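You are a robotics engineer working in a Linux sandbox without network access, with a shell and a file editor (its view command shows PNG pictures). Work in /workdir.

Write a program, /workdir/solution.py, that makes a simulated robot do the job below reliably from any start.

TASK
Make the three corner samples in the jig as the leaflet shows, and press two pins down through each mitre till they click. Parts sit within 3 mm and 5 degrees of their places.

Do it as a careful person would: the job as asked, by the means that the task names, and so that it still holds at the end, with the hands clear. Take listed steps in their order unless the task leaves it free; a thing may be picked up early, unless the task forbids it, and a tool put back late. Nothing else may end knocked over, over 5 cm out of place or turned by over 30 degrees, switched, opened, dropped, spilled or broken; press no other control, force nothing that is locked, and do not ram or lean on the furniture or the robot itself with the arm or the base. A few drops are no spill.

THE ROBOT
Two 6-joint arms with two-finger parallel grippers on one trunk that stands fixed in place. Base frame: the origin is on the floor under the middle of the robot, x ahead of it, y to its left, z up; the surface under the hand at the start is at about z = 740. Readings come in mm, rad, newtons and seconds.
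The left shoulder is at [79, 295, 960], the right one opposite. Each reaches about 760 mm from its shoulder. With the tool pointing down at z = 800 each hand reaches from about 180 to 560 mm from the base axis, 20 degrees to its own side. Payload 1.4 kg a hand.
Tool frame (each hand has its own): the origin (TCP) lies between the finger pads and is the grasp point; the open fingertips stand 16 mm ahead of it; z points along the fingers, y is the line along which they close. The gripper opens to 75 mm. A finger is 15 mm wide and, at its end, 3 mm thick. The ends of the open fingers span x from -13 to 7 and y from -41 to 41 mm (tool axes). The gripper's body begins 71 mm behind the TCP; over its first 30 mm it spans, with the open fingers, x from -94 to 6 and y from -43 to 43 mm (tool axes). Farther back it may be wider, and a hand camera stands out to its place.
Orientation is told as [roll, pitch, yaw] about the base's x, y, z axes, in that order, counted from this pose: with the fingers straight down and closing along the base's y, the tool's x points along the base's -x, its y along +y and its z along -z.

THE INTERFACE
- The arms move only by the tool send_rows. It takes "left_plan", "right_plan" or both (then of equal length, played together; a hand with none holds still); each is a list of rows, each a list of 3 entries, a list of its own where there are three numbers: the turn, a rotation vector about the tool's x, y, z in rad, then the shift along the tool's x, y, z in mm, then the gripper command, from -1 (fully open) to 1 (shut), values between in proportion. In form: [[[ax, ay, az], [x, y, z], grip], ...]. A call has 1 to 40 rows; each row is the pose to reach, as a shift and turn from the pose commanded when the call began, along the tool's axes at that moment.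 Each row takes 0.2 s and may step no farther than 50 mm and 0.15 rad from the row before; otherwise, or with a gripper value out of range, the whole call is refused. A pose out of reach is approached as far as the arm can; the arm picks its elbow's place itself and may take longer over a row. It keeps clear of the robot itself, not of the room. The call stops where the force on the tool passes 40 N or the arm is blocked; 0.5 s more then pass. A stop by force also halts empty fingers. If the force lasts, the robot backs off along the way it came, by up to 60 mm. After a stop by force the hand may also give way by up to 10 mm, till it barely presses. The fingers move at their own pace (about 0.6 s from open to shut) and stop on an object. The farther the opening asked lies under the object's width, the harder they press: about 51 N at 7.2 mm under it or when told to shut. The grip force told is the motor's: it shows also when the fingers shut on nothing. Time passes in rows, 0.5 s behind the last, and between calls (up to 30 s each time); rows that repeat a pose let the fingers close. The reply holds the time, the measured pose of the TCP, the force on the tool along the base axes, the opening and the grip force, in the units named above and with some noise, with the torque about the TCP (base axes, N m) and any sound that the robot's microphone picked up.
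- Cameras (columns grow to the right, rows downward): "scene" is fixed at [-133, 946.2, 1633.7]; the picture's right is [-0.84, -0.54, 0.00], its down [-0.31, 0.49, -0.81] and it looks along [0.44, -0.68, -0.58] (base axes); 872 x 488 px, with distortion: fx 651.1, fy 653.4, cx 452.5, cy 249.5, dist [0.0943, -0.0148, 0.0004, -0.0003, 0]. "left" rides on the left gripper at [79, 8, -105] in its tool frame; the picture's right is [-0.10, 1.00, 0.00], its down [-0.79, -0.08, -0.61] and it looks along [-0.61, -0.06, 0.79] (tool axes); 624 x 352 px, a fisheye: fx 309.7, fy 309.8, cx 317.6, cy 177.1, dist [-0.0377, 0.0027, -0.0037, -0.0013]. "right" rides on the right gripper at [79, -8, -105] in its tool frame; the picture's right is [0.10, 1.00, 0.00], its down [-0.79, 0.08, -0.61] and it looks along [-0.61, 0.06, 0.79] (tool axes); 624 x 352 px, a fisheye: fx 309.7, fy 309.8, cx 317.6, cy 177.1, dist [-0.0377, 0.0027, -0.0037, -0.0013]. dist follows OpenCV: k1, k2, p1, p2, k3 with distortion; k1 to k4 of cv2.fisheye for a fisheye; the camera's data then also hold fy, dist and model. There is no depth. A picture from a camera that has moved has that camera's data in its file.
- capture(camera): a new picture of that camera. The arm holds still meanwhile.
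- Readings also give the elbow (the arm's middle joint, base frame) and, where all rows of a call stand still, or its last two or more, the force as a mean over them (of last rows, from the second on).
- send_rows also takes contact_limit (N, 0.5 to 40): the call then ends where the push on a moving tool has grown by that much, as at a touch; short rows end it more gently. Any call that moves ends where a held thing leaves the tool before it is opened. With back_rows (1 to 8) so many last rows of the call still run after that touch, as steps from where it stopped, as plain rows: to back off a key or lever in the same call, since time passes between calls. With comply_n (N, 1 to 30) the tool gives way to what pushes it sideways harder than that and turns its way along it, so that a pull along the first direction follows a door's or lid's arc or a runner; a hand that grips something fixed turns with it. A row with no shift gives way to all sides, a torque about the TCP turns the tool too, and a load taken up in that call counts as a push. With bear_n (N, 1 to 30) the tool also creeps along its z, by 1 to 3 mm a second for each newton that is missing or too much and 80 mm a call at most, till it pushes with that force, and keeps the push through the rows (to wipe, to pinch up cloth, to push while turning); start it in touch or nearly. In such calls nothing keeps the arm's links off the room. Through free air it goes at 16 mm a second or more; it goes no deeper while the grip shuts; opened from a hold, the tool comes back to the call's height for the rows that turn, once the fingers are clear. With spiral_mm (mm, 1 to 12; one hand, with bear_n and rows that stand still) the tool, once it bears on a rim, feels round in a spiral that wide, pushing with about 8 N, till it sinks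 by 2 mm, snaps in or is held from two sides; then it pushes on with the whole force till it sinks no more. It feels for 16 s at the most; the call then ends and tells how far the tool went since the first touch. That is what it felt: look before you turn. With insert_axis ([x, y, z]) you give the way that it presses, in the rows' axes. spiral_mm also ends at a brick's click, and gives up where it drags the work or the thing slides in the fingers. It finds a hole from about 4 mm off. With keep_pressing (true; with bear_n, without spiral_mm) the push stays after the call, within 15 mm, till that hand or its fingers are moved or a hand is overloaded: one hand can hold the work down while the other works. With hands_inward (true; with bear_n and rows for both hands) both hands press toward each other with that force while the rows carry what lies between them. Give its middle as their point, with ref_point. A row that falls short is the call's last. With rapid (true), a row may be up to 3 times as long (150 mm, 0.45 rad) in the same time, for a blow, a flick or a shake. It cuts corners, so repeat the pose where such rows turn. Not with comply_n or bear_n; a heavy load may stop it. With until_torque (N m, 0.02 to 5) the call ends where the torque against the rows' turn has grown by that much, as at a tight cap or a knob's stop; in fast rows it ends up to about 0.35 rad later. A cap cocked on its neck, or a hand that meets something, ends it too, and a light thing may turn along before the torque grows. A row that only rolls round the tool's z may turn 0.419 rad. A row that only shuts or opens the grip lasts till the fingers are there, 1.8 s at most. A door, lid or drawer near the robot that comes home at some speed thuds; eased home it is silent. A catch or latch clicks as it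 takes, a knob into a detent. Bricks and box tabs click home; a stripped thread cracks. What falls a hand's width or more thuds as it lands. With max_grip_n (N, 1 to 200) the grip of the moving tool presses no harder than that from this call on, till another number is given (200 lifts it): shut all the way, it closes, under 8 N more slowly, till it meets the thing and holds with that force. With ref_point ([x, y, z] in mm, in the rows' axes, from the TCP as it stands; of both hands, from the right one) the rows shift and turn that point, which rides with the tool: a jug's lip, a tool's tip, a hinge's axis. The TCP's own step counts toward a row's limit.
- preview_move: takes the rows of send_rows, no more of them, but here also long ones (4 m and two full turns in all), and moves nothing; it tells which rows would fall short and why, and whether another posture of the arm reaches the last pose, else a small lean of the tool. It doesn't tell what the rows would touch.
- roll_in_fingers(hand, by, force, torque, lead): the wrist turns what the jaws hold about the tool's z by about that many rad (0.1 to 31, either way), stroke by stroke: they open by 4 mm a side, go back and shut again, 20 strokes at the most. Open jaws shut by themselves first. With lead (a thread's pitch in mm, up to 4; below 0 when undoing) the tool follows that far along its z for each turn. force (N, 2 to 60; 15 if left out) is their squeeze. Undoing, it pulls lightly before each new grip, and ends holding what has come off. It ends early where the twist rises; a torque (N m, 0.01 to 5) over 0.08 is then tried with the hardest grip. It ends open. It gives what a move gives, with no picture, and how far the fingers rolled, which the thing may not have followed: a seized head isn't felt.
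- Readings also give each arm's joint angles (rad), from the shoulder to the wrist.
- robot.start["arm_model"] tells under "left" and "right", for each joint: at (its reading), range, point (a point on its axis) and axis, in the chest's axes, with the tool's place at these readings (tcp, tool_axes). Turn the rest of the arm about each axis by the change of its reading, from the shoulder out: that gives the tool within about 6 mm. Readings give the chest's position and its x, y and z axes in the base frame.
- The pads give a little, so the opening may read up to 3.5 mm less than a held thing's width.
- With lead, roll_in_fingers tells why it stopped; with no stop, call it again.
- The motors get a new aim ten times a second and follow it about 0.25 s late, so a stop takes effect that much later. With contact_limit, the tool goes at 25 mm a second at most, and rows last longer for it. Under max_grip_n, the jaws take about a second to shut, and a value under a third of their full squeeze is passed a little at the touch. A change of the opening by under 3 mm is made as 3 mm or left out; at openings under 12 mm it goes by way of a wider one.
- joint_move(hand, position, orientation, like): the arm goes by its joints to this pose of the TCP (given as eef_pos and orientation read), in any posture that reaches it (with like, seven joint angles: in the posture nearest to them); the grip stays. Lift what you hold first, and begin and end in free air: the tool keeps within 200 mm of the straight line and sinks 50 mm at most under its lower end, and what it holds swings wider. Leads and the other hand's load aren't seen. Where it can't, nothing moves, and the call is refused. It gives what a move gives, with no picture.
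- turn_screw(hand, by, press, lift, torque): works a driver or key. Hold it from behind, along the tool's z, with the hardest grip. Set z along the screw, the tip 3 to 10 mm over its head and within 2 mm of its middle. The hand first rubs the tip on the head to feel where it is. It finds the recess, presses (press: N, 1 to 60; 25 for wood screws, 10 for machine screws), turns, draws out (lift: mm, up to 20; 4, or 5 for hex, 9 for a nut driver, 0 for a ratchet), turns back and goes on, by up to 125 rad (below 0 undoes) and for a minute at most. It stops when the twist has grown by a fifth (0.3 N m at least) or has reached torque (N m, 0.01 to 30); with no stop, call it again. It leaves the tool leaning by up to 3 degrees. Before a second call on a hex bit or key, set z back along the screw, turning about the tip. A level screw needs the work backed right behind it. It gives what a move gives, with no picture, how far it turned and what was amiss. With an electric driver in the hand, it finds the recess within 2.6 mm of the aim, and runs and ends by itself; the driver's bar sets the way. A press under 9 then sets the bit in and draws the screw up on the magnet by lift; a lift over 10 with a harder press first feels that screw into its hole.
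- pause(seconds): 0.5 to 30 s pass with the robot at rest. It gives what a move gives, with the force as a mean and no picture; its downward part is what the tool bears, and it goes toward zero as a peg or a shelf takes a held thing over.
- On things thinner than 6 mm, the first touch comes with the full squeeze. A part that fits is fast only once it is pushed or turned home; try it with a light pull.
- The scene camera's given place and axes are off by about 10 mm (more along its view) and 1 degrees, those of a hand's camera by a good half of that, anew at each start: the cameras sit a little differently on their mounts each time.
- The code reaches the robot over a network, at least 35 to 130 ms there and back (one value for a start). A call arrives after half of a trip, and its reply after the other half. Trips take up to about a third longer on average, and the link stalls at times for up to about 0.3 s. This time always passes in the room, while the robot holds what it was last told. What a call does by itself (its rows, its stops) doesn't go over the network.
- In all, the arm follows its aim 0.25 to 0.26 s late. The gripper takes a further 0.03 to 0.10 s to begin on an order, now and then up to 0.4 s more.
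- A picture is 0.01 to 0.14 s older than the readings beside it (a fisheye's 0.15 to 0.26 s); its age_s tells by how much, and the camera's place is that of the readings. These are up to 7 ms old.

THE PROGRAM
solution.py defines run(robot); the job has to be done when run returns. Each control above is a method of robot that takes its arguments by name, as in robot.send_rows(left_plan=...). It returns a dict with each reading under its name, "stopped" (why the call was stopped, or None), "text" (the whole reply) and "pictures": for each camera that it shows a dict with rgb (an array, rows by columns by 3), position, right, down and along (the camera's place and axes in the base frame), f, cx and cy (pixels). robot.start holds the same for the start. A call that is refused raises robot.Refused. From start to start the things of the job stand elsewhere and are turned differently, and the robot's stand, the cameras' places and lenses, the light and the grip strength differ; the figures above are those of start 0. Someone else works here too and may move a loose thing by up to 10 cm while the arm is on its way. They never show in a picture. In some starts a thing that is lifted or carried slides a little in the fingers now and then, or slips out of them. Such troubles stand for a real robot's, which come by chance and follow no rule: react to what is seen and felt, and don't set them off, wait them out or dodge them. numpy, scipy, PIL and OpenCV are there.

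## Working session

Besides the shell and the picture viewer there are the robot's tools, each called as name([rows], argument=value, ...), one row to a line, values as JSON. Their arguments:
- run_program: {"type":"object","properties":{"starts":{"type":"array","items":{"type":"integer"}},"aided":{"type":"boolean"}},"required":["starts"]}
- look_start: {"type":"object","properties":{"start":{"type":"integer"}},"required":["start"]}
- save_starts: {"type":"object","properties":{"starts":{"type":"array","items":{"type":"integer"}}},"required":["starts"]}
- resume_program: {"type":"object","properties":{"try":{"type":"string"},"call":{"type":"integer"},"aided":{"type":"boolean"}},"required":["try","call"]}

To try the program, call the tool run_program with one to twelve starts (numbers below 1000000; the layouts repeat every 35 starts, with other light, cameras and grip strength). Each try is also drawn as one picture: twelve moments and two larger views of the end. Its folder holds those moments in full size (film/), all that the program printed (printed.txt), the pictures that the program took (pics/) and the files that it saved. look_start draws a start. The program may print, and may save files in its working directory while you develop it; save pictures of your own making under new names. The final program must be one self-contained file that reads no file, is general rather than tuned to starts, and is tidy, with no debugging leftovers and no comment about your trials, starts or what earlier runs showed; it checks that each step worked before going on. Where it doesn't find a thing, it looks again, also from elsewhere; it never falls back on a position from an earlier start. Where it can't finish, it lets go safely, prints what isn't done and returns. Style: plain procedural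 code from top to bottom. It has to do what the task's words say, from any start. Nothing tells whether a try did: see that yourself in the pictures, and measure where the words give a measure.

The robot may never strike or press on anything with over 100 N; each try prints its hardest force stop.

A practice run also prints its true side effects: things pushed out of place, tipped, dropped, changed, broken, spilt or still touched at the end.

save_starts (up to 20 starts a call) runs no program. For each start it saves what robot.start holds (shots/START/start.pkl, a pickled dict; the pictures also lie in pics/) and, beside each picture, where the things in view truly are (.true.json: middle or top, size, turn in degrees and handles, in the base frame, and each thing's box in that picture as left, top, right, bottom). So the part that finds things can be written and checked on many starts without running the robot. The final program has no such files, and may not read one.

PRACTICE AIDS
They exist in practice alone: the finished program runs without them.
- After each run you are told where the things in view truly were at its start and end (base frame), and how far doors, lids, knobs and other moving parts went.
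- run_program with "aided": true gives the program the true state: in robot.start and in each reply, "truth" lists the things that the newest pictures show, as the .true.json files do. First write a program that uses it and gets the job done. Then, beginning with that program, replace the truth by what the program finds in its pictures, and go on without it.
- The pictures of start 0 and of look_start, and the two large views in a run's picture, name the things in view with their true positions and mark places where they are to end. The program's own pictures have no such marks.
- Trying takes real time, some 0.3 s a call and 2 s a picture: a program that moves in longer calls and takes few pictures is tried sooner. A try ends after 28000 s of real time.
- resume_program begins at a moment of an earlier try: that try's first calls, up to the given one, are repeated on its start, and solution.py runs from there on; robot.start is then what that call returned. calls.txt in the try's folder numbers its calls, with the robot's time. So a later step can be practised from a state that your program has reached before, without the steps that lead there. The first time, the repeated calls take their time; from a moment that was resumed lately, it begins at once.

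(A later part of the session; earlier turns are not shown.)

```bash
cd /workdir; cat src/d_arm.py
```

```text
# ---------------------------------------------------------------- where the hands truly are

ERROR_SPREAD = np.r_[0.05, [0.03] * 5, 30, 30, 10, [0.015] * 2, 0.002, 0.002, 0.02, 0.02, [3] * 3, [0.01] * 3, [0.008] * 6,
                     0.001, 0.0005, 0.0003, 0.0005, 0.0005, 0.0005]
LOCAL_SPREAD = np.array([0.6, 0.6, 0.6, 0.002, 0.002, 0.002])
PICTURE_SPREAD = np.array([0.2, 0.2, 0.2, 0.0007, 0.0007, 0.0007])


def error_terms(hand, q, play):
    """How joint offsets, the stand, sag, the tool's seat, gearing and play each would displace the tool."""
    T, points, _ = chain(hand, q)
    J, R, zero = jacobian(hand, q), T[:3, :3], np.zeros((3, 3))
    stand = np.block([[np.eye(3), np.cross(np.eye(3), T[:3, 3] - points[0]).T], [zero, np.eye(3)]])
    return np.hstack([J, stand[:, :5], (J * gravity_torques(hand, q))[:, 1:5], np.block([[R, zero], [zero, R]]),
                      J * (q - [0, 0.5, 1.5, 1, 1.57, 0]), J * play]) * ERROR_SPREAD


def error_links(arm, q, terms):
    """Covariance between the error at q and the errors seen so far."""
    near = np.exp(-0.5 * (norm(arm['seen q'] - q) / 0.4) ** 2)
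    return terms @ arm['seen terms'].T + np.kron(near, np.diag(LOCAL_SPREAD ** 2))


def learn_error(hand, T, noise):
    """Takes in that the tool was seen at T with this covariance (base axes)."""
    arm = S[hand]
    arm['seen'].append((arm['q'], error_terms(hand, arm['q'], arm['play']), offset(S['board'] @ T, forward(hand, arm['q'])), noise))
    if len(arm['seen']) > 60:
        apart = norm(arm['seen q'][:, None] - arm['seen q']) + np.tril(np.full((60, 60), np.inf))
        del arm['seen'][apart[:-8].min(1).argmin()]
    arm['seen q'], arm['seen terms'] = np.array([s[0] for s in arm['seen']]), np.vstack([s[1] for s in arm['seen']])
    K = np.vstack([error_links(arm, q, terms) for q, terms, _, _ in arm['seen']])
    for k, seen in enumerate(arm['seen']):
        K[6 * k:6 * k + 6, 6 * k:6 * k + 6] += seen[3] + np.diag(PICTURE_SPREAD ** 2)
    arm['seen inverse'] = np.linalg.inv(K)
    arm['seen weights'] = arm['seen inverse'] @ np.concatenate([s[2] for s in arm['seen']])
    arm['stand'] = shift(-(arm['seen weights'] @ arm['seen terms'] * ERROR_SPREAD)[6:9]) @ S['board']


def error_at(hand, q, play=0.0):
    arm = S[hand]
    return error_links(arm, q, error_terms(hand, q, play)) @ arm['seen weights'] if arm['seen'] else np.zeros(6)


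def error_doubt(hand):
    """Covariance of the tool's present true pose (base axes)."""
    arm = S[hand]
    terms = error_terms(hand, arm['q'], arm['play'])
    doubt = terms @ terms.T + np.diag(LOCAL_SPREAD ** 2 + PICTURE_SPREAD ** 2)
    if arm['seen']:
        links = error_links(arm, arm['q'], terms)
        doubt -= links @ arm['seen inverse'] @ links.T
    return doubt


def tool_at(hand, q, play=0.0):
    return inv(S['board']) @ nudged(forward(hand, q), error_at(hand, q, play))


def tool_now(hand):
    return tool_at(hand, S[hand]['q'], S[hand]['play'])


def joints_toward(hand, T):
    """The joint readings at which the tool truly is at T, be they in range or not."""
    goal = S['board'] @ T
    q = inverse(hand, goal)
    for _ in range(3 if q[2] < 0.9 else 2):
        q = inverse(hand, nudged(goal, -error_at(hand, q)))
    return q


def joints_for(hand, T):
    q = joints_toward(hand, T)
    return q if joint_margins(q).min() > 0.03 else None


def world_items():
    items = [(S['board body'], EYE), (S['jig body'], S['jig'])]
    return items + [(leg['body'], leg['pose']) for leg in S['legs'] if leg['pose'] is not None]


def carried_items(hand, T):
    arm = S[hand]
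    return hand_items(T, arm['gap']) + ([(arm['holds']['body'], T @ arm['grasp'])] if arm['holds'] else [])


def seen_from(camera, items):
    view = inv(camera)
    return [(body, view @ T) for body, T in items]


def blueness(picture):
    """About 1 where the picture has the board's colour, about -1 elsewhere."""
    logs = np.log(picture['soft'] + 10)
    blue = logs[..., 2] - logs[..., 1]
    return np.clip((blue - np.percentile(blue[logs.mean(2) > 4], 93) + 0.14) / 0.06, -1, 1).astype(np.float32)


def align_roughly(picture, camera, own, span):
    """Turns the camera till the board's blue lies where the picture is blue."""
    uv = grid(np.arange(6, 620, 7.0), np.arange(4, 350, 7.0))
    rays = pixel_rays(picture, uv)
    free = in_frame(picture, uv) & (cast(own, rays)[1] < 0)
    rays, seen = rays[free], sample(blueness(picture), uv[free])
    rows, columns = np.arange(-60, 410, 4.0), np.arange(-60, 690, 4.0)
    wide = pixel_rays(picture, grid(rows, columns)[:, ::-1])
    for reach, n in ((span, 11), (span / 4, 7)):
        due = cast(seen_from(camera, world_items()), wide)[2] == MATERIAL['blue']
        due = cv2.GaussianBlur(2 * due.reshape(len(rows), -1).astype(np.float32) - 1, (0, 0), 0.8)
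        turns = grid(*[np.linspace(-reach, reach, n)] * 3)
        scores = [(sample(due, (project(picture, rays @ rot_vec(w).T) + 60) / 4) * seen).mean() - 0.3 * w @ w for w in turns]
        camera = camera @ pose(rot_vec(turns[np.argmax(scores)]))
    return camera


def listen(reply):
    S['clicked'] |= 'snap' in reply['text']
    return reply


def capture(camera):
    return prepared(listen(S['robot'].capture(camera=camera))['pictures'][camera])


def locate(hand, picture, strained=False):
    """Finds the camera's true pose from the board and the jig, and learns the error of an unstrained arm from it."""
    arm = S[hand]
    mount, expected = arm['mount'], tool_now(hand)
    picture['own'] = own = seen_from(mount, carried_items(hand, EYE))
    axes = np.kron(np.eye(2), (S['board'] @ expected)[:3, :3])
    doubt = axes.T @ error_doubt(hand) @ axes + np.diag([2, 2, 2, 0.004, 0.004, 0.004]) ** 2 * strained
    blur = np.sqrt(np.trace(doubt[:3, :3]) / 200 ** 2 + np.trace(doubt[3:, 3:])) * picture['f']
    world = world_items()

    def views(T):
        return [(picture, seen_from(T @ mount, world) + own, (0, 1))]

    best = None
    for span in (0, 0.11) if blur < 10 else (0.11, 0.2):
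        if span:
            start = align_roughly(picture, expected @ mount, own, span) @ inv(mount)
            fit = refine(start, views, firmness(15, 15, 15, 0.05, 0.05, 0.05), (20, 10, 6, 3))
        else:
            fit = refine(expected, views, np.linalg.inv(9 * doubt), (10, 5, 3) if blur > 2.5 else (5, 3))
        if best is None or fit['score'] > best['score'] + 0.05:
            best = fit
        if best['score'] > 0.42 or best['due'] < 25:
            break
    picture['located'] = best['score'] > 0.36 and best['due'] > 25
    if picture['located'] and not strained:
        learn_error(hand, best['pose'], axes @ np.linalg.inv(best['gained'] / 8 + firmness(50, 50, 50, 0.2, 0.2, 0.2)) @ axes.T)
    picture['fit'], picture['hand'] = best, hand
    picture['tool'] = best['pose'] if picture['located'] else expected
    picture['pose'] = picture['tool'] @ mount
    return picture


def look(hand, strained=False):
    return locate(hand, capture(hand), strained)


def find_mount(hand, picture):
    """How the camera truly sits on its gripper, from the fingers' outlines in its picture."""
    def views(mount):
        return [(picture, seen_from(mount, hand_items(EYE, S[hand]['gap'])), (0, 1))]

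    told, fits = inv(forward(hand, S[hand]['q'])) @ picture['told'], []
    for step in sorted(grid([0, -6, 6], [0, -5, 5], [0, -6, 6]).tolist(), key=np.linalg.norm):
        fits.append(refine(shift(step) @ told, views, firmness(3.5, 3.5, 6.5, 0.006, 0.006, 0.006), (30, 16, 8, 4, 3)))
        if fits[-1]['score'] > 0.44:
            break
    return max(fits, key=lambda fit: fit['score'])['pose']


def find_board(pictures):
    """The board's pose in the base frame, roughly, from where the hands' cameras see its blue and its wood."""
    spots, seen = [], []
    for hand, picture in pictures.items():
        uv = grid(np.arange(6, 620, 9.0), np.arange(4, 350, 9.0))
        rays = pixel_rays(picture, uv)
        down = rays @ picture['told'][:3, :3].T
        use = in_frame(picture, uv) & (down[:, 2] < -0.35)
        use &= cast(seen_from(S[hand]['mount'], hand_items(EYE, S[hand]['gap'])), rays)[1] < 0
        eye = picture['told'][:3, 3]
        spots.append((eye + down[use] * (755 - eye[2]) / down[use, 2:])[:, :2])
        logs = np.log(sample(picture['soft'], uv[use]) + 10)
        seen.append(np.c_[sample(blueness(picture), uv[use]), np.clip((logs[:, 0] - logs[:, 2] - 0.3) / 0.15, 0, 1)])
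    spots, seen = np.vstack(spots), np.vstack(seen)
    cells = grid(np.arange(-500, 501, 5.0), np.arange(-700, 701, 5.0), [3.0])
    wood = np.any([((cells > low) & (cells < high)).all(1) for body in (S['board body'], S['jig body'])
                   for low, high in zip(body['low'], body['high'])], 0)
    blue = (np.abs(cells[:, :2]) < [165, 430]).all(1) & ~wood
    behind_jig = (np.abs(cells[:, :2] - [160, 0]) < [60, 230]).all(1)
    due = np.c_[np.where(blue, 1, -1), np.where(wood, 3, -3 * blue)] * ~behind_jig[:, None]
    due = cv2.GaussianBlur(due.reshape(201, 281, 2).astype(np.float32), (0, 0), 1.5)
    best = np.array([480.0, 0.0, 0.0])
    for reach, counts in (((220, 360, 0.3), (23, 31, 7)), ((24, 30, 0.06), (7, 7, 7))):
        tries = best + grid(*[np.linspace(-r, r, n) for r, n in zip(reach, counts)])
        scores = [(sample(due, (((spots - (x, y)) @ rot_z(yaw)[:2, :2] + (500, 700)) / 5)[:, ::-1]) * seen).sum()
                  for x, y, yaw in tries]
        best = tries[np.argmax(scores)]
    return pose(rot_z(best[2]), (best[0], best[1], 749))


# ---------------------------------------------------------------- moving the arms

STIFFNESS = np.array([80.0, 80.0, 80.0, 11.0, 11.0, 11.0])  # N m per rad
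PLAY = np.array([33, 7, 1, 5, 13, 5]) * 1e-4  # a motor turns this far to either side before its link follows
LEAST_SLIP = np.array([0.002, 0.005, 0.005, 0.005, 0.004, 0.004])
SLIP_SPREAD = np.array([0.0014, 0.003, 0.004, 0.0035, 0.0022, 0.0023])


def friction_lead(hand, ways, q=None):
    """How far each joint's aim has to lead for the joint to slide one way (1 or -1), or to rest at ease (0)."""
    load = abs(gravity_torques(hand, S[hand]['q'] if q is None else q)[1])
    return np.array([0, -2, -2, 0, 0, 0]) * 1e-3 + ways * np.array([8, 5.5 + 1.1 * load, 8, 10.3, 11, 7.2]) * 1e-3


def take_readings(reply):
    S['reply'] = listen(reply)
    for hand in HANDS:
        arm = S[hand]
        T = pose(Rotation.from_euler('xyz', reply[hand + '_orientation']).as_matrix() @ DOWN, reply[hand + '_eef_pos'])
        q = np.delete(reply[hand + '_joint angles'], 2)
        scale = np.array([1 / 0.08] * 3 + [1 / 0.0004] * 3)  # the pose is told more finely than the joints are
        A = np.vstack([jacobian(hand, q) * scale[:, None], np.eye(6) / 0.0005])
        q = q + np.linalg.lstsq(A, np.r_[offset(T, forward(hand, q)) * scale, np.zeros(6)], rcond=None)[0]
        arm['q'] = np.clip(arm.get('q', q), q - PLAY, q + PLAY)
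        arm['play'] = (q - arm['q']) / PLAY
        arm['gap'], arm['squeeze'] = reply[hand + '_finger_gap'], reply[hand + '_finger_force']
        arm['force'] = np.array(reply.get(hand + '_mean force') or reply[hand + '_ft_force'])
        arm.setdefault('aim', arm['q'])


def rows_for(hand, aims):
    back, grip = inv(forward(hand, S[hand]['aim'])), 1 - S[hand]['opening'] / 37.5
    steps = [untwist(back @ forward(hand, q)) for q in aims]
    return [[step[3:].tolist(), step[:3].tolist(), grip] for step in steps]


def send(hand, aims, **options):
    """Sends joint aims, one a row where they lie near enough together. Tells whether all of them ran."""
    aims = np.clip(aims, JOINT_LOW - [0, 0, 0.1, 0, 0, 0], JOINT_HIGH)
    aims = [q for a, b in zip([S[hand]['aim'], *aims], aims) for q in between(hand, a, b, 45, 0.14)]
    for k in range(0, len(aims), 40):
        part = aims[k:k + 40]
        reply = S['robot'].send_rows(**{hand + '_plan': rows_for(hand, part)}, **options)
        S[hand]['aim'] = part[-1]
        take_readings(reply)
        if reply['stopped'] or 'short' in reply['text'] or 'out of reach' in reply['text']:
            note('  STOP', hand, reply['stopped'], extra(), tool_now(hand)[:3, 3])
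            S[hand].update(aim=S[hand]['q'], stopped=True)
            return False
    return True


def between(hand, a, b, step, turn=0.11):
    """Evenly spaced joint angles after a, up to b."""
    probes = [forward(hand, q) for q in np.linspace(a, b, 5)]
    moves = np.array([offset(y, x) for x, y in zip(probes, probes[1:])])
    n = int(np.ceil(4 * max(norm(moves[:, :3]).max() / step, norm(moves[:, 3:]).max() / turn, 1e-6)))
    return list(np.linspace(a, b, n + 1)[1:])


def follow(hand, path, extra=0.0):
    """Runs through joint angles, with each joint's aim leading by its friction's lag, and comes to rest."""
    arm = S[hand]
    lead, last, aims = friction_lead(hand, 0), arm['q'], []
    for q in path:
        moving = np.abs(q - last) > 0.0015
        lead = np.where(moving, friction_lead(hand, np.sign(q - last), q), lead)
        last = np.where(moving, q, last)
        aims.append(last + lead + extra)
    return send(hand, aims + aims[-1:])


def jump(hand, q):
    """Goes to joint angles by the robot's own joint move."""
    T = forward(hand, q)
    try:
        reply = S['robot'].joint_move(hand=hand, position=T[:3, 3].tolist(), like=np.insert(q, 2, 0).tolist(),
                                      orientation=Rotation.from_matrix(T[:3, :3] @ DOWN).as_euler('xyz').tolist())
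    except S['robot'].Refused:
        note('  REFUSED', sys.exc_info()[1])
        send(hand, [q])
        return
    take_readings(reply)
    note('  STOP jump', hand, reply['stopped']) if reply['stopped'] else None
    S[hand].update(aim=S[hand]['q'] if reply['stopped'] else q, stopped=bool(reply['stopped']))


def ease(hand):
    """Takes the strain off all joints."""
    send(hand, [S[hand]['q'] + friction_lead(hand, 0)])


def rest(hand):
    """Eases an arm in free air. Rows only add to the last aim, so their errors add up; a joint move sets the aim anew."""
    jump(hand, S[hand]['q'] + friction_lead(hand, 0))


def set_gap(hand, opening, **options):
    S[hand]['opening'] = opening
    return send(hand, [S[hand]['aim']] * 4, **options)


def line(hand, goal, step=10.0):
    """Joint angles along the straight way from the tool's present pose to the goal; None if part is out of reach."""
    start = tool_now(hand)
    way = offset(goal, start)
    n = int(np.ceil(max(norm(way[:3]) / step, norm(way[3:]) / 0.06, 1e-6)))
    path = [joints_for(hand, nudged(start, way * k / n)) for k in range(1, n + 1)]
    return None if any(q is None for q in path) else path


def board_jacobian(hand, point):
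    return np.kron(np.eye(2), S['board'][:3, :3].T) @ jacobian(hand, S[hand]['q'], point)


def settle(hand, goal, point, within, tries, slope=UP):
    """Brings a point of the tool to where it is with the tool at goal, within (across the slope, in height, in turn).

    The joints stick and slip, so each try moves only those that promise most and leaves the others at ease.
    """
    arm, urge, metric = S[hand], np.zeros(6), np.eye(6)
    metric[:2, 2] = -slope[:2]
    metric /= np.repeat(within, (2, 1, 3))[:, None]
    choices = grid(*[(False, True)] * 6)[1:]
    for _ in range(tries):
        miss = metric @ offset(goal @ shift(point), tool_now(hand) @ shift(point))
        if max(norm(miss[:2]), abs(miss[2]), norm(miss[3:])) < 1:
            break
        J = metric @ board_jacobian(hand, point)
        steps = np.linalg.solve((J.T @ J) * choices[:, None] * choices[..., None] + np.eye(6), ((J.T @ miss) * choices)[..., None])[..., 0]
        steps = np.sign(steps) * np.maximum(np.abs(steps), LEAST_SLIP) * choices
        step = steps[np.argmin(norm(miss - steps @ J.T) ** 2 + choices @ (norm(J.T) * SLIP_SPREAD) ** 2)]
        before = arm['q']
        urge = np.where(urge * step > 0, urge, 0)
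        send(hand, [before + step + friction_lead(hand, np.sign(step)) + urge])
        urge = np.where((arm['q'] - before) * step < 0.35 * step ** 2, urge + np.sign(step) * 0.6 * LEAST_SLIP, 0)


def begin(robot):
    S.clear()
    S.update(robot=robot, jig=EYE, pins=list(PIN_PLACES), seeking=True, pinned=[], clicked=False)
    build_models()
    S['legs'] = [{'kind': kind, 'colour': colour, 'body': S['leg body'][kind, colour], 'pose': None, 'seated': False,
                  'last seen': None} for kind in LEG_AXES for colour in LEG_COLOURS]
    S['holes'] = {(colour, k): np.array([JIG_X, STATION_Y[colour] + y, SAMPLE_TOP])
                  for k, y in enumerate(HOLES_Y) for colour in LEG_COLOURS}
    for hand in HANDS:
        S[hand] = {'seen': [], 'holds': None, 'opening': 75.0, 'stopped': False}
    take_readings(robot.start)
    pictures = {hand: prepared(robot.start['pictures'][hand]) for hand in HANDS}
    for hand, picture in pictures.items():
        S[hand]['mount'], S[hand]['lens'] = find_mount(hand, picture), picture
        S[hand]['open view'] = open_view(hand)
    S['board'] = find_board(pictures)
    for hand, picture in pictures.items():
        locate(hand, picture)
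```

```bash
cd /workdir; cat src/e_plan.py
```

```text
# ---------------------------------------------------------------- keeping clear of things

def missing_legs():
    return [leg for leg in S['legs'] if leg['pose'] is None and all(S[hand]['holds'] is not leg for hand in HANDS)]


def solids_of(items):
    corners = np.vstack([apply(T, body['corners']) for body, T in items])
    return {'planes': np.vstack([body['planes'][:, np.arange(8) % body['planes'].shape[1]] @ inv(T) for body, T in items]),
            'low': corners.min(1), 'high': corners.max(1), 'frame': np.vstack([apply(T, body['frame']) for body, T in items])}


def obstacles(without=None):
    """All that stands in the room, in one set of solids."""
    items = [(S['board body'], EYE), (S['jig body'], S['jig']), (S['room body'], EYE), (S['shelf body'], inv(S['board']))]
    items += [(leg['body'], leg['pose']) for leg in S['legs'] if leg['pose'] is not None and leg is not without]
    items += [(S['pin body'], shift(top)) for top in S['pins'] if top is not None]
    return solids_of(items + [(S['unseen body'], EYE)] * S['seeking'])


def clearance(world, items, far=10.0):
    """The least distance between the items and the world's solids, up to far."""
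    least = far
    for body, T in items:
        points = apply(T, body['frame'])
        low, high = points.min(0) - far, points.max(0) + far
        near = ((world['high'] > low) & (world['low'] < high)).all(1)
        if near.any():
            others = world['frame'][world['frame'][:, 2] > low[2]]
            others = others[((others > low) & (others < high)).all(1)]
            least = min(least, depths(world['planes'][near], points).min(),
                        depths(body['planes'], apply(inv(T), others)).min(initial=far))
    return least


def hand_solids(T, gap):
    return hand_items(T, gap)[:2] + [(S['housing body'], T)]


def arm_clearance(world, hand, q):
    joints = apply(inv(S['board']), chain(hand, q)[1])
    return depths(world['planes'], np.vstack([np.linspace(joints[2], joints[3], 5), joints[4]])).min() - 50


def raised(hand, q, height):
    """Joint angles with the tool so much higher, and as much nearer as that takes."""
    T = forward(hand, q)
    inward = unit([60 - T[0, 3], 300 * SIDE[hand] - T[1, 3], 0])
    for pull in range(0, 200, 15):
        higher = inverse(hand, shift(height * UP + pull * inward) @ T)
        if joint_margins(higher).min() > 0.02:
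            return higher
    return q - [0, height / 450, 0, 0, 0, 0]


def route(hand, goal):
    """Joint angles from here to the goal, low but clear of all that is known."""
    arm, world = S[hand], obstacles()

    def room(q):
        T = tool_at(hand, q)
        held = [(arm['holds']['body'], T @ arm['grasp'])] if arm['holds'] else []
        return min(clearance(world, hand_solids(T, arm['gap']) + held, 30), arm_clearance(world, hand, q))

    ends = [(forward(hand, q)[:3, 3], room(q)) for q in (arm['q'], goal)]
    best = -np.inf, None
    for rise, fall in sorted(grid(*[[0, 40, 90, 160]] * 2).tolist(), key=sum):
        corners = [arm['q'], raised(hand, arm['q'], rise), raised(hand, goal, fall), goal]
        path = [q for a, b in zip(corners, corners[1:]) for q in between(hand, a, b, 22, 0.12)]
        spare = np.inf
        for q in path:
            place = forward(hand, q)[:3, 3]
            spare = min(spare, room(q) - min([28] + [0.7 * free - 1 + 0.12 * norm(place - end) for end, free in ends]))
            if spare < min(best[0], 0):
                break
        if spare > best[0]:
            best = spare, path
        if spare >= 0:
            break
    return best[1]


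# ---------------------------------------------------------------- choosing grasps

PAD = np.array([0.5, 0.0, 11.0])  # the point of the pads that is set on a leg
BACK_OFF = shift((0, 0, -45))
MOVE_COST = 3.0


def leg_grasps(kind):
    """Tool poses in a leg's frame, with the width that is gripped and a cost."""
    thick, wide, long = np.eye(3)[LEG_AXES[kind]]
    spots = [(thick, wide, w * wide + a * long, 17.8, 0.15 * (w > 5) + (a / 70) ** 2)
             for w in (10, 2) for a in range(-40, 31, 10) if a < 26 + w]
    spots += [(wide, thick, t * thick + a * long, 29.8, 0.3 + (a / 70) ** 2) for t in (-2, 2) for a in (-35, -20, -5, 10)]
    corners = S['leg body'][kind, 'red']['corners'].reshape(-1, 3)
    grasps = []
    for closing, other, spot, width, cost in spots:
        for angle in np.radians(np.arange(0, 360, 10)):
            z = np.cos(angle) * long + np.sin(angle) * other
            if ((corners - spot) @ z).min() > -56:
                for y in (closing, -closing):
                    R = np.column_stack([np.cross(y, z), y, z])
                    grasps.append((pose(R, spot - R @ PAD), width, cost))
    return dict(zip(('pose', 'width', 'cost'), map(np.array, zip(*grasps))))


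def posture_cost(q):
    """Grows as the arm stretches out, the wrist rolls aside or a joint nears its stop."""
    tight = np.maximum(0.35 - joint_margins(q), 0) / 0.25
    return (tight ** 2).sum(-1) + np.maximum(1.15 - q[..., 2], 0) ** 2 * 1.5 + 0.4 * (q[..., 4] - np.pi / 2) ** 2


def tools_at(place, grasps):
    """The tool's poses for grasps of a leg at a place; a skew turns each about its pads."""
    T = place['pose'] @ grasps
    pads = T[..., :3, :3] @ PAD + T[..., :3, 3]
    T[..., :3, :3] = place.get('skew', np.eye(3)) @ T[..., :3, :3]
    T[..., :3, 3] = pads - T[..., :3, :3] @ PAD
    return T


def rough_costs(place, grasps):
    """For each hand and grasp at a place: a cost by lean and posture, endless where it clearly cannot be had."""
    T = tools_at(place, grasps['pose'])
    costs = np.full((2, len(T)), np.inf, np.float32)
    lowest = (T[:, 2, :3] @ S['housing body']['corners'][:, :8].reshape(-1, 3).T).min(1) + T[:, 2, 3]
    tips = T[:, 2, 3] + 16 * T[:, 2, 2] - 6 * np.abs(T[:, 2, 0]) - np.abs(T[:, 2, 1]) * (grasps['width'] / 2 + 5)
    usable = np.nonzero((T[:, 2, 2] < 0.05) & (np.abs(T[:, 2, 1]) < 0.8) & (np.minimum(lowest, tips) > place['floor']))[0]
    lean = np.arccos(np.clip(-T[usable, 2, 2], -1, 1))
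    for k, hand in enumerate(HANDS):
        q = inverse(hand, S[hand]['stand'] @ T[usable])
        cost = place['cost'] + grasps['cost'][usable] + 0.7 * lean ** 2 + posture_cost(q) + 0.25
        costs[k, usable] = np.where(joint_margins(q).min(1) > -0.05, cost, np.inf)
    return costs.ravel()


def true_cost(world, place, hand, T, width, least=1.0):
    """What posture and nearness to things add at this tool pose; endless if the tool cannot come, grip and go."""
    way = [joints_for(hand, shift(step) @ T) for step in place['way']] + [joints_for(hand, T @ BACK_OFF)]
    q = joints_for(hand, T)
    if q is None or any(other is None for other in way) or arm_clearance(world, hand, q) < 0:
        return np.inf
    opening = width + place['spread']
    poses = [(T @ shift((0, 0, -back)), opening) for back in (0, 15, 30, 45)] + [(T, width)]
    free = 10.0
    for tool, gap in poses + [(shift(step) @ T, width) for step in place['way']]:
        free = min(free, clearance(world, hand_solids(tool, gap)))
        if free < least:
            return np.inf
    return max(map(posture_cost, way + [q])) - posture_cost(inverse(hand, S[hand]['stand'] @ T)) + (max(7 - free, 0) / 5) ** 2


def seat_places(leg):
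    """Ways to leave a leg in its seat. An upright slides down the rest of its pocket by itself. Where the arm is too
    short to hold a lying leg level, that is set askew on the near edge of its channel and tipped in."""
    if leg['kind'] == 'upright':
        return [{'pose': shift(lift * UP) @ seat(leg), 'cost': 0.05 * (lift - 20), 'spread': 9, 'floor': POCKET_RIM,
                 'way': [(0, 3, 52 - lift), (-40, 8, 58 - lift)], 'seat': True} for lift in (20, 26, 31)]
    places = []
    for tilt, extra in grid(np.radians([0, 3, 5.5, 8, 11, 14, 17, 20, 24, 28]), [0, 2]):
        x = -min(12 * tilt, 1.7) * (tilt > 0.06)
        lift = extra if x == 0 else min(5 - 1.04 * x, 40 * tilt) + extra / 2
        places.append({'pose': seat(leg) @ pose(rot_y(-tilt), (x, 0, lift)), 'spread': 9, 'tilt': tilt, 'floor': CHANNEL_RIM,
                       'cost': 12 * tilt + 70 * max(tilt - 0.15, 0) + 0.2 * extra, 'seat': True,
                       'way': [(0, 1.5, 21 - lift), (-30, 1.5, 27 - lift)]})
    return places


def start_place(leg):
    lift = 50 if leg['kind'] == 'upright' and norm((leg['pose'] - seat(leg))[:2, 3]) < 10 else 25
    return {'pose': leg['pose'], 'cost': 0.0, 'spread': 14, 'floor': -9, 'way': [(0, 0, lift)]}


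def odd_start(leg, world, itself, hand, seed, width, change):
    """A start with the seed grasp changed by: two shifts and a turn between the pads, two skews and a spread.

    Its room tells by how many mm the hand can come, grip and go, counting nearness to a joint's stop as a lack of it.
    """
    grasp = seed @ shift((change[0], 0, change[1])) @ turned_about(PAD, (0, change[2], 0))
    skew = (leg['pose'] @ grasp)[:3, :3] @ (change[3], 0, change[4])
    place = dict(start_place(leg), skew=rot_vec(skew), spread=change[5], hand=hand, grasp=grasp, width=width)
    T, (t, w, a) = tools_at(place, grasp), apply(grasp, PAD)[LEG_AXES[leg['kind']]]
    inside = min(a + 44, 30 + w - a, 12 - w, w + 2) if width < 20 else min(a + 44, 14 - a, 4 - abs(t))
    way = np.array([joints_toward(hand, tool) for tool in (T, T @ BACK_OFF, shift(place['way'][0]) @ T)])
    room = min(3, 40 * joint_margins(way).min() - 1.6, arm_clearance(world, hand, way[0]) + 10, 3 + 2 * inside, 3 + 40 * (0.6 - norm(skew)))
    for back in (0, 12, 26, 45):
        solids = hand_solids(T @ shift((0, 0, -back)), width + place['spread'])
        room = min(room, clearance(world, solids, 3), clearance(itself, solids, 5) - 2)
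    room = min(room, clearance(world, hand_solids(shift(place['way'][0]) @ T, width), 3))
    return dict(place, room=room, cost=2 + 10 * skew @ skew + 2 * (3 - room) + posture_cost(way[0]))


def odd_starts(leg, world):
    """Starts for a leg that no ordinary grasp reaches. Jaws that come askew straighten it as they shut."""
    grasps, itself, random = S['grasps'][leg['kind']], solids_of([(leg['body'], leg['pose'])]), np.random.default_rng(0)
    seeds = []
    for skew in np.vstack([(0, 0), random.uniform(-0.5, 0.5, (60, 2))]):
        turns = Rotation.from_rotvec((leg['pose'] @ grasps['pose'])[:, :3, :3] @ (skew[0], 0, skew[1])).as_matrix()
        costs = rough_costs(dict(start_place(leg), skew=turns, floor=-14), grasps)
        for column in np.nonzero(np.isfinite(costs))[0]:
            seeds.append((costs[column] + 8 * skew @ skew + random.exponential(4), *divmod(column, len(turns)), skew))
    brood = []
    for _, k, g, skew in sorted(seeds, key=lambda seed: seed[0])[:400]:
        seed, change = (HANDS[k], grasps['pose'][g], grasps['width'][g]), np.r_[0, 0, 0, skew, 10 + 25 * norm(skew)]
        brood.append((odd_start(leg, world, itself, *seed, change), seed, change))
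    starts = []
    for start, seed, change in sorted(brood, key=lambda member: member[0]['cost'])[:6]:
        for spread in np.geomspace(1, 0.2, 120):
            changed = change + spread * random.normal(size=6) * [3, 3, 0.08, 0.08, 0.08, 4] * (random.random(6) < 0.5)
            other = odd_start(leg, world, itself, *seed, changed)
            if other['cost'] < start['cost']:
                start, change = other, changed
        starts.append(start)
    note('  odd', len(seeds), [(s['hand'][0], s['width'], round(s['room'], 1), round(norm(vec_of(s['skew'])), 2), round(s['spread'])) for s in starts])
    return [start for start in starts if start['room'] > -0.5]


def resting_places(leg, world, R):
    """Free places on the board where the leg can be set down to be gripped anew: on its square end, or as it lies."""
    standing = np.eye(3) if leg['kind'] == 'upright' else rot_x(np.pi / 2)
    up = max([way * np.eye(3)[k] for k in LEG_AXES[leg['kind']][:2] for way in (1, -1)], key=lambda side: R[2] @ side)
    level = rot_vec(unit(np.cross(R @ up, UP)) * np.arccos(np.clip(R[2] @ up, -1, 1))) @ R
    places = []
    for R in [standing] + [level] * int(R[2] @ up > 0.5):
        height = -(leg['body']['frame'] @ R[2]).min()
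        for x, y in np.vstack([grid([-120], np.arange(-240, 241, 60)), grid([-30, 50], [-245, 240])]):
            for yaw in np.radians(np.arange(0, 360, 30)):
                T = pose(rot_z(yaw) @ R, (x, y, height))
                if clearance(world, [(leg['body'], shift((0, 0, 8)) @ T)], 8) > 7:
                    places.append({'pose': T, 'cost': 0.0, 'spread': 14, 'floor': 0, 'way': [(0, 0, 25)]})
    return places


def cheapest_moves(costs, starts, goals):
    """The cheapest chain of (place, grasp, next place) from the first rows of costs to the next ones, by way of the rest."""
    ahead = np.full(len(costs), np.inf, np.float32)
    ahead[starts:starts + goals] = 0
    layers = []
    for _ in range(1 if len(costs) == starts + goals else 4):
        carry = costs + ahead[:, None]
        total = costs + carry.min(0) + MOVE_COST
        layers.append((carry, total))
        ahead = total.min(1)
        first = ahead[:starts].copy()
        ahead[:starts], ahead[starts:starts + goals] = np.inf, 0
        if first.min() < MOVE_COST * (len(layers) + 1) + 2:
            break
    place, moves = first.argmin(), []
    for carry, total in layers[::-1]:
        if not starts <= place < starts + goals:
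            grasp = total[place].argmin()
            moves.append((place, grasp, carry[:, grasp].argmin()))
            place = moves[-1][2]
    return first.min(), moves


def plan_from(leg, world, starts, rests):
    """The first of the cheapest moves from one of the starts to the seat, by way of the rests. None if none get there."""
    seats, odd = seat_places(leg), [start for start in starts if 'grasp' in start]
    grasps = S['grasps'][leg['kind']]
    grasps = {'pose': np.array([start['grasp'] for start in odd] + list(grasps['pose'])),
              'width': np.r_[[start['width'] for start in odd], grasps['width']], 'cost': np.r_[[0] * len(odd), grasps['cost']]}
    places, count = starts + seats + rests, len(grasps['cost'])
    costs = np.array([rough_costs(place, grasps) for place in places])
    for k, start in enumerate(odd):
        costs[k] = np.where(np.arange(2 * count) == HANDS.index(start['hand']) * count + k, start['cost'], np.inf)
    columns = np.nonzero(np.isfinite(costs).sum(0) > 1)[0]
    costs, checked = costs[:, columns], set()
    while len(columns):
        total, moves = cheapest_moves(costs, len(starts), len(seats))
        unchecked = {(place, column) for a, column, b in moves for place in (a, b) if place >= len(odd)} - checked
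        if total == np.inf:
            break
        if not unchecked:
            k, g = divmod(columns[moves[0][1]], count)
            return {'hand': HANDS[k], 'grasp': grasps['pose'][g], 'width': grasps['width'][g], 'from': places[moves[0][0]],
                    'to': places[moves[0][2]], 'cost': total, 'moves': len(moves)}
        for place, column in unchecked:
            k, g = divmod(columns[column], count)
            T = tools_at(places[place], grasps['pose'][g])
            costs[place, column] += true_cost(world, places[place], HANDS[k], T, grasps['width'][g]) - 0.25
        checked |= unchecked
    return None


def plan_move(leg):
    """The next move that brings the leg toward its seat: hand, grasp, width, from where and to where. None if none does."""
    world = obstacles(leg)
    move = plan_from(leg, world, [start_place(leg)], [])
    if move and move['cost'] < 2 * MOVE_COST + 2.5:
        return move
    rests = resting_places(leg, world, leg['pose'][:3, :3])
    move = plan_from(leg, world, [start_place(leg)], rests)
    if move is None:
        starts = odd_starts(leg, world)
        move = plan_from(leg, world, starts, rests) if starts else None
    return move


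def destination(hand, wanted):
    """The wanted place if the leg, as it now sits in the fingers, can be put there; else the best other one, if any."""
    arm, leg, world = S[hand], S[hand]['holds'], obstacles()
    grasp = {'pose': inv(arm['grasp'])[None], 'width': np.array([arm['width']]), 'cost': np.zeros(1)}

    def cost(place):
        return true_cost(world, place, hand, place['pose'] @ grasp['pose'][0], arm['width'], -1.5)

    if wanted and cost(wanted) < np.inf:
        return wanted
    note('  other destination')
    places = seat_places(leg) * bool(wanted and 'seat' in wanted)
    places += [dict(place, cost=20.0) for place in resting_places(leg, world, (tool_now(hand) @ arm['grasp'])[:3, :3])]
    rough = [rough_costs(place, grasp)[HANDS.index(hand)] for place in places]
    return next((places[k] for k in np.argsort(rough) if rough[k] < np.inf and cost(places[k]) < np.inf), None)


# ---------------------------------------------------------------- getting about

def travel(hand, q):
    """Goes to joint angles on a way that is clear of things. After a stop, the arm first regains its bearings."""
    arm = S[hand]
    if arm['stopped']:
        follow(hand, between(hand, arm['q'], raised(hand, arm['q'], 60), 20))
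        rest(hand)
    went = follow(hand, route(hand, q))
    rest(hand)
    return went


def move_to(hand, T):
    q = joints_for(hand, T)
    return q is not None and travel(hand, q)


def slide_to(hand, T, step=10.0):
    path = line(hand, T, step)
    return path is not None and follow(hand, path)


def rise(hand):
    """Takes the hand up over the highest leg, while one is sought and might stand anywhere."""
    low = 150 - tool_now(hand)[2, 3]
    if low > 15 and S['seeking']:
        follow(hand, between(hand, S[hand]['q'], raised(hand, S[hand]['q'], low), 20))


def parked(hand):
    return inverse(hand, tool_pose((250, 430 * SIDE[hand], 1020), 0.5 * SIDE[hand]))


def park(hand):
    if np.abs(parked(hand) - S[hand]['q']).max() > 0.1:
        rise(hand)
        travel(hand, parked(hand))
```

```bash
cd /workdir; cat src/f_find.py
```

```text
# ---------------------------------------------------------------- choosing views

TABLE_SPOTS = grid(np.arange(-200, 241, 40), np.arange(-460, 501, 40), [10])
JIG_BOX = np.array([[JIG_X - 18, -185, 0], [JIG_X + 18, 185, CHANNEL_RIM]])


def viewpoints(hand):
    """Postures high over the table from which the hand may look: joint angles, and the camera's poses."""
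    turns = [tool_pose((0, 0, 0), *turn) for turn in grid(np.arange(-1.5, 1.6, 0.5), [-0.7, -0.35, 0, 0.35])]
    places = grid(np.arange(-330, 101, 60), np.arange(-40, 501, 90) * SIDE[hand], [170, 240, 310])
    tools = (np.array([shift(place) for place in places])[:, None] @ turns).reshape(-1, 4, 4)
    q, cameras = inverse(hand, S['board'] @ tools), tools @ S[hand]['mount']
    ahead = np.minimum((S['board'] @ tools)[:, 0, 3], (S['board'] @ cameras)[:, 0, 3])
    keep = (joint_margins(q).min(1) > 0.2) & (posture_cost(q) < 0.8) & (ahead > 190)
    return q[keep], cameras[keep]


def sight(hand, cameras, spots, near):
    """How well each camera pose shows each spot, from 0 to 1, and the ways from the spots to the cameras."""
    arm = S[hand]
    ways = cameras[:, None, :3, 3] - spots + 1e-6
    uv = project(arm['lens'], -ways @ cameras[:, :3, :3])
    walls = (JIG_BOX[:, None, None] - spots) / ways
    hidden = np.maximum(walls.min(0).max(2), 0) < walls.max(0).min(2)
    return sample(arm['open view'], uv / 4) * ~hidden * np.minimum(near / norm(ways), 1) ** 2, unit(ways)


def open_view(hand):
    """A small map of the picture: 1 where the open hand leaves the view free, fading to 0 at the borders."""
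    arm = S[hand]
    uv = grid(np.arange(0, 352, 4.0), np.arange(0, 624, 4.0))[:, ::-1]
    own = cast(seen_from(arm['mount'], hand_items(EYE, 75)), pixel_rays(arm['lens'], uv))[1] >= 0
    free = (in_frame(arm['lens'], uv) & ~own).reshape(88, 156).astype(np.uint8)
    free[-1] = 0
    return np.minimum(cv2.distanceTransform(free, cv2.DIST_L2, 3) / 7, 1)


def look_for(spots, near, pictures, hands=HANDS):
    """Takes the picture that adds most to what the pictures so far show of the spots."""
    choices = []
    for hand in hands:
        q, cameras = viewpoints(hand)
        gain, ways = sight(hand, cameras, spots, near)
        gain /= np.sqrt(gain.mean(0) + 0.02)
        for picture in pictures:
            had, way = sight(picture['hand'], picture['pose'][None], spots, near)
            gain *= (1 - 0.55 * had) * (1 - np.minimum(2.5 * had, 0.9) * np.exp(-(norm(ways - way) / 0.4) ** 2))
        marks = sight(hand, cameras, grid([-100, 0], np.arange(-300, 301, 100), [10]), 330)[0].sum(1)
        gain = gain.sum(1) * np.minimum(0.3 + marks / 4, 1) / (1 + 0.05 * norm(q - S[hand]['q']))
        choices.append((gain.max(), hand, q[gain.argmax()]))
    _, hand, q = max(choices)
    park(OTHER[hand])
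    rise(hand)
    S[hand]['opening'] = 75.0
    travel(hand, q)
    pictures.append(look(hand))


# ---------------------------------------------------------------- finding the legs

# A shade is a pixel's lightness, redness and blueness, as logarithms counted from the board's blue: middle and spread.
SHADES = {'blue': ((-0.1, 0, 0), (0.35, 0.04, 0.035)), 'green': ((-0.25, -0.03, -0.27), (0.35, 0.05, 0.045)),
          'wood': ((-0.3, 0.41, -0.49), (0.7, 0.07, 0.08)), 'paper': ((0.4, 0.2, -0.24), (0.2, 0.07, 0.08)),
          'dark': ((-1.3, 0.17, -0.14), (0.4, 0.12, 0.08)), 'grey': ((-0.4, 0.15, -0.15), (0.4, 0.06, 0.06)),
          'red': ((-1.0, 0.6, -0.08), (0.5, 0.2, 0.1))}
VOXEL = 5.0
VOLUME_LOW, VOLUME_SHAPE = np.array([-220.0, -480.0, -12.0]), (99, 209, 24)
LEG_SPOTS = np.array([(v, w, a) for v in (-6.5, 0, 6.5) for w in (-10, -3, 5, 12.5) for a in np.arange(-47, 50, 8.5)
                      if a < w + 33 and (w > -9 or v == 0)])  # inside an upright leg
LIKE_UPRIGHT = {'upright': EYE, 'lying': pose(rot_z(np.pi) @ rot_x(np.pi / 2))}  # gives either kind the same outline
RESTS = [(np.eye(3), 50), (rot_x(np.pi / 2), 15), (rot_x(-np.pi / 2), 15), (rot_y(np.pi / 2), 9), (rot_y(-np.pi / 2), 9)]


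def likeness(shades, name):
    middle, spread = SHADES[name]
    return (1 + (((shades - middle) / spread) ** 2).sum(-1) / 6) ** -4


def weigh_pixels(picture):
    """Adds half-size maps to a located picture: its shades, the known scene's distance, and votes for or against a leg."""
    uv = grid(np.arange(0, 352, 2.0), np.arange(0, 624, 2.0))[:, ::-1]
    distance, _, material, _ = cast(seen_from(picture['pose'], world_items()) + picture['own'], pixel_rays(picture, uv))
    distance = np.where(in_frame(picture, uv), np.minimum(distance, 2000), 0).reshape(176, 312).astype(np.float32)
    blue, green, wood, hand, unknown = [material.reshape(176, 312) == MATERIAL[name] for name in ('blue', 'green', 'wood', 'hand', 'unknown')]
    logs = np.log(picture['soft'][::2, ::2] + 8)
    if blue.sum() > 500:
        S[picture['hand']]['blue'] = np.median(logs[blue], 0)
    shades = ((logs - S[picture['hand']]['blue']) @ [[1 / 3, 1, 0], [1 / 3, -1, -1], [1 / 3, 0, 1]]).astype(np.float32)
    table = likeness(shades, 'blue') + likeness(shades, 'green') + likeness(shades, 'paper') * ~(blue | wood)
    leg = np.max([likeness(shades, name) for name in ('dark', 'grey', 'red')], 0)
    around = gaussian_filter(1.0 * (distance > 0) * ~hand * (table + 0.03 > leg), 12) / (gaussian_filter(1.0 * (distance > 0) * ~hand, 12) + 1e-3)
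    stray = np.select([blue | wood, green | unknown], [0.0, np.clip(1.4 - 2 * around, 0.1, 1)], 1.0)
    scene = table + cv2.dilate(wood * 1.0, np.ones((3, 3))) * likeness(shades, 'wood')
    scene += cv2.dilate(stray, np.ones((3, 3))) * leg
    picture.update(shades=shades, votes=((leg - scene) / (leg + scene + 0.02)).astype(np.float32),
                   depth=cv2.erode(distance, np.ones((3, 3))))


def leg_volume(pictures):
    """For each voxel over the table: up to 1 where all views show a leg, below 0 where any shows the bare scene."""
    centres = VOLUME_LOW + VOXEL * grid(*map(np.arange, VOLUME_SHAPE))
    votes, voters = np.zeros(len(centres)), np.full(len(centres), 0.8)
    for picture in pictures:
        P = apply(inv(picture['pose']), centres)
        uv = project(picture, P)
        vote, depth = sample(np.dstack([picture['votes'], picture['depth']]), uv / 2).T
        vote *= in_frame(picture, uv) * (norm(P) < depth + 8) * np.minimum(350 / norm(P), 1) ** 2
        votes, voters = votes + np.where(vote < 0, 2 * vote, vote), voters + np.abs(vote)
    volume = np.maximum(votes / voters, -0.4)
    for body in (S['board body'], S['jig body']):
        for low, high in zip(body['low'], body['high']):
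            volume[((centres > low + 1) & (centres < high - 1)).all(1)] = -0.6
    return volume.reshape(VOLUME_SHAPE), centres


def on_board(p):
    return (np.abs(p[..., :2]) < (164.5, 429.6)).all(-1)


def best_fill(volume, R, p, height=None):
    """Breeds poses of the leg's shape till it fills the voted voxels best. With a height, it rests on the board or the table."""
    random = np.random.default_rng(0)
    for spread in np.geomspace(1, 0.1, 10):
        if height:
            p = np.c_[p[:, :2], height - 9.0 * ~on_board(p)]
        spots = (LEG_SPOTS @ R.transpose(0, 2, 1) + p[:, None] - VOLUME_LOW) / VOXEL
        full = map_coordinates(volume, np.moveaxis(spots, -1, 0), order=1, cval=-0.4).mean(1)
        best, parents = pose(R[full.argmax()], p[full.argmax()]), np.resize(np.argsort(-full)[:15], 240)
        steps = random.normal(size=(240, 6)) * [5, 5, 8, 0.12, 0.12, 0.5] * spread * (np.arange(240) >= 15)[:, None]
        steps = steps.reshape(-1, 2, 3) @ R[parents].transpose(0, 2, 1)
        R, p = Rotation.from_rotvec(steps[:, 1] * (UP if height else 1)).as_matrix() @ R[parents], p[parents] + steps[:, 0]
    return {'pose': best, 'full': full.max() - 0.08 * (not height), 'rests': bool(height)}


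def leg_shapes(volume, seed):
    """The ways in which a leg's shape may fill the voted voxels round a seed: resting on any side, or leaning."""
    yaws, alongs = grid(np.arange(0, np.pi, 0.1), np.arange(-36, 37, 12)).T
    turns, shapes = Rotation.from_rotvec(np.outer(yaws, UP)).as_matrix(), []
    for R, height in RESTS:
        shapes.append(best_fill(volume, turns @ R, seed + alongs[:, None] * (turns @ R)[..., 2], height))
        T = shapes[-1]['pose']
        shapes.append(best_fill(volume, (rot_z(np.pi) @ T[:3, :3])[None], T[None, :3, 3], height))
    R = Rotation.random(2240, random_state=0).as_matrix()
    free = best_fill(volume, R, seed + np.tile(alongs, 10)[:, None] * R[..., 2])
    if max(shape['full'] for shape in shapes) < free['full'] + 0.1 * ~on_board(seed):
        shapes += [dict(free, pose=free['pose'] @ np.diag(flip)) for flip in grid(*[(1, -1)] * 3, [1]) if flip.prod() > 0]
    shapes.sort(key=lambda shape: -shape['full'])
    shapes = [shape for shape in shapes[:10] if shape['full'] > shapes[0]['full'] - 0.2]
    standing = [shape for shape in shapes if shape['rests'] and shape['pose'][2, 2] > 0.5][:1]
    return shapes + [dict(shape, pose=shape['pose'] @ pose(rot_z(k * np.pi / 4))) for shape in standing for k in (1, 2, 3, 5, 6, 7)]


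def covered(body, T, picture):
    """The votes, shades and materials of the pixels where a body at T would show, their areas and how they face up."""
    T = inv(picture['pose']) @ T
    outline = project(picture, apply(T, body['frame'])) / 2
    low, high = np.clip([outline.min(0), outline.max(0) + 1], 0, (312, 176)).astype(int)
    u, v = grid(*map(np.arange, low, high)).T
    distance, _, material, normal = cast([(body, T)], pixel_rays(picture, 2 * np.c_[u, v]))
    shown = distance < picture['depth'][v, u] + 8
    return {'votes': picture['votes'][v, u][shown], 'shades': picture['shades'][v, u][shown], 'material': material[shown],
            'area': (np.minimum(distance[shown], 330) * 2 / picture['f']) ** 2, 'facing': normal[shown] @ picture['pose'][2, :3]}


def colour_misfits(parts):
    """How far the covered pixels are from each colour of leg."""
    sides = np.vstack([np.c_[part['shades'], part['facing']][(part['material'] != MATERIAL['cut']) & (part['votes'] > -0.3)]
                       for part in parts] + [[-0.9, 0.2, 0, 0]])
    light, red = np.median(sides[:, 0] - 0.55 * np.maximum(sides[:, 3], 0)), np.percentile(sides[:, 1], (50, 65, 80)).mean()
    return {'red': np.hypot(max(light + 1.1 - 3 * max(red - 0.32, 0), 0) / 0.3, max(0.32 - red, 0) / 0.06),
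            'grey': np.hypot(max(-0.7 - light, 0) / 0.25, max(red - 0.19, 0) / 0.06),
            'black': np.hypot(max(light + 1.2, 0) / 0.25, max(red - 0.2, 0) / 0.06)}


def at_rest(T):
    """The pose with its small tilt taken out and set on the board or the table, if it is near to that."""
    k = np.abs(T[2, :3]).argmax()
    flat = pose(rot_vec(np.cross(T[:3, k] * np.sign(T[2, k]), UP)) @ T[:3, :3], T[:3, 3])
    flat[2, 3] = min((50, 15, 9), key=lambda height: abs(height - 9 * ~on_board(T[:3, 3]) - T[2, 3])) - 9 * ~on_board(T[:3, 3])
    return flat if abs(T[2, k]) > 0.997 and abs(flat[2, 3] - T[2, 3]) < 2.5 else T


def judge_leg(kind, colour, outline, rests, pictures, reaches):
    """Fits a leg with about this outline to the pictures' edges, and rates the fit."""
    leg = {'body': S['leg body'][kind, colour]}
    spread = (5, 5, 0.3, 0.01, 0.01, 0.2) if rests and on_board(outline[:3, 3]) else (5, 5, 4, 0.12, 0.12, 0.2)
    fit = fit_leg(leg, outline @ LIKE_UPRIGHT[kind], pictures, spread, reaches)
    parts = [covered(leg['body'], fit['pose'], picture) for picture in pictures]
    cover = np.mean([part['votes'] @ part['area'] for part in parts]) / 2000
    return dict(fit, kind=kind, rests=rests, outline=fit['pose'] @ inv(LIKE_UPRIGHT[kind]), parts=parts, cover=cover,
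                worth=fit['score'] + 0.5 * cover + 0.1 * (fit['pose'][2, 2] > 0.9))


def unlike(fit, other):
    return norm(offset(fit['outline'], other['outline']) / np.repeat([6, 0.3], 3)) > 1


def read_leg(shapes, pictures):
    """The best fit of either kind among the shapes, its lead over other outlines, and the misfit of each colour."""
    parts = [covered(S['leg body']['upright', 'grey'], shapes[0]['pose'], picture) for picture in pictures]
    shown = np.array([np.sqrt(len(part['area']) * part['area'].sum()) for part in parts])
    best = [k for k in np.argsort(-shown)[:5] if shown[k] >= 0.25 * shown.max()]
    pictures, misfits = [pictures[k] for k in best], colour_misfits([parts[k] for k in best])
    colour, fits, outlines = min(misfits, key=misfits.get), [], []
    for shape in shapes:
        kinds = [kind for kind in LEG_AXES if (shape['pose'] @ LIKE_UPRIGHT[kind])[2, 2] > 0.9] or LEG_AXES
        lifts = (0, 8) if shape['rests'] and not on_board(shape['pose'][:3, 3]) else (0,)
        fits += [judge_leg(kind, colour, shift(lift * UP) @ shape['pose'], shape['rests'], pictures, (10, 5))
                 for kind in kinds for lift in lifts]
    for fit in sorted(fits, key=lambda fit: -fit['worth']):
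        if all(unlike(fit, other) for other in outlines):
            outlines.append(fit)
    fits = [judge_leg(kind, colour, fit['outline'], fit['rests'], pictures, (5, 3)) for fit in outlines[:3] for kind in LEG_AXES]
    fits.sort(key=lambda fit: -fit['worth'])
    return {'best': fits[0], 'lead': fits[0]['worth'] - max([fit['worth'] for fit in fits if unlike(fit, fits[0])], default=0),
            'misfits': colour_misfits(fits[0]['parts']), 'views': len(pictures), **{fit['kind']: fit for fit in fits[::-1]}}


def leg_readings(pictures, count):
    """So many things in the pictures that might be legs and are not yet known."""
    for picture in pictures:
        weigh_pixels(picture)
    (volume, centres), readings = leg_volume(pictures), []
    for _ in range(count):
        seed = centres[(gaussian_filter(volume, 1.3) - 0.7 * gaussian_filter(volume, 4)).argmax()]
        shapes = leg_shapes(volume, seed)
        if shapes[0]['full'] > 0:
            readings.append(read_leg(shapes, pictures))
        T = readings[-1]['best']['outline'] if shapes[0]['full'] > 0 else shapes[0]['pose']
        volume.ravel()[(np.abs((centres - T[:3, 3]) @ T[:3, :3]) < [15, 20, 56]).all(1) | (norm(centres - seed) < 18)] = -0.4
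    return sorted(readings, key=lambda reading: -reading['best']['worth'])


def name_legs(readings, strictness):
    """Gives the missing legs the poses of those readings that leave no doubt, the clearest first. Gives the other readings."""
    while missing_legs():
        known = np.array([leg['pose'][:3, 3] for leg in S['legs'] if leg['pose'] is not None]).reshape(-1, 3)
        readings = [reading for reading in readings if (norm(known - reading['best']['pose'][:3, 3]) > 17).all()]
        clearest = 0.06 * strictness, None, None
        for reading in readings:
            worths = [reading[leg['kind']]['worth'] - 0.08 * reading['misfits'][leg['colour']] for leg in missing_legs()]
            leg, (second, first) = missing_legs()[np.argmax(worths)], np.sort(worths + [0])[-2:]
            fit = reading[leg['kind']]
            clear = fit['score'] > 0.28 + 0.07 * strictness and fit['cover'] + 1.5 * max(fit['score'] - 0.35, 0) > 0.12
            coloured = reading['misfits'][leg['colour']] < 3 - 1.7 * strictness
            shaped = reading['best']['worth'] - fit['worth'] < 0.2 - 0.15 * strictness and reading['lead'] >= 0.06 * strictness
            if clear and coloured and shaped and reading['views'] > 1 and first - second > clearest[0]:
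                clearest = first - second, leg, fit
        if clearest[1] is None:
            break
        clearest[1]['pose'] = at_rest(clearest[2]['pose'])
    return readings


def find_legs(pictures):
    """Finds the missing legs in these pictures and in as many more as that takes."""
    for strictness in (1, 1, 0.7, 0.5, 0.2, 0, 0):
        doubtful = name_legs(leg_readings(pictures, len(missing_legs()) + 3), strictness)
        note(' found', strictness, DEV['n'], 'missing', [(leg['kind'], leg['colour']) for leg in missing_legs()])
        if not missing_legs():
            break
        for reading in doubtful[:len(missing_legs())]:
            for _ in range(2 if reading['best']['score'] > 0.2 else 1):
                look_for(apply(reading['best']['outline'], LEG_SPOTS[::20]), 200, pictures)
        if strictness < 1 or len(doubtful) < len(missing_legs()):
            for _ in range(2):
                look_for(TABLE_SPOTS, 350, pictures)
    S['seeking'] = False


def survey():
    """Looks over the whole table with both hands and finds the six legs."""
    pictures = []
    for hand in HANDS:
        jump(hand, parked(hand))
    for hand in HANDS:
        for _ in range(6):
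            look_for(TABLE_SPOTS[TABLE_SPOTS[:, 1] * SIDE[hand] > -70], 350, pictures, [hand])
    find_legs(pictures)


def find_again(leg):
    """Looks for a missing leg, first round the place where it was last seen."""
    pictures, spots, S['seeking'] = [], TABLE_SPOTS, True
    if leg['last seen'] is not None:
        spots = spots[np.argsort(norm((spots - leg['last seen'])[:, :2]))[:45]]
    for _ in range(4):
        look_for(spots, 280, pictures)
    find_legs(pictures)
```

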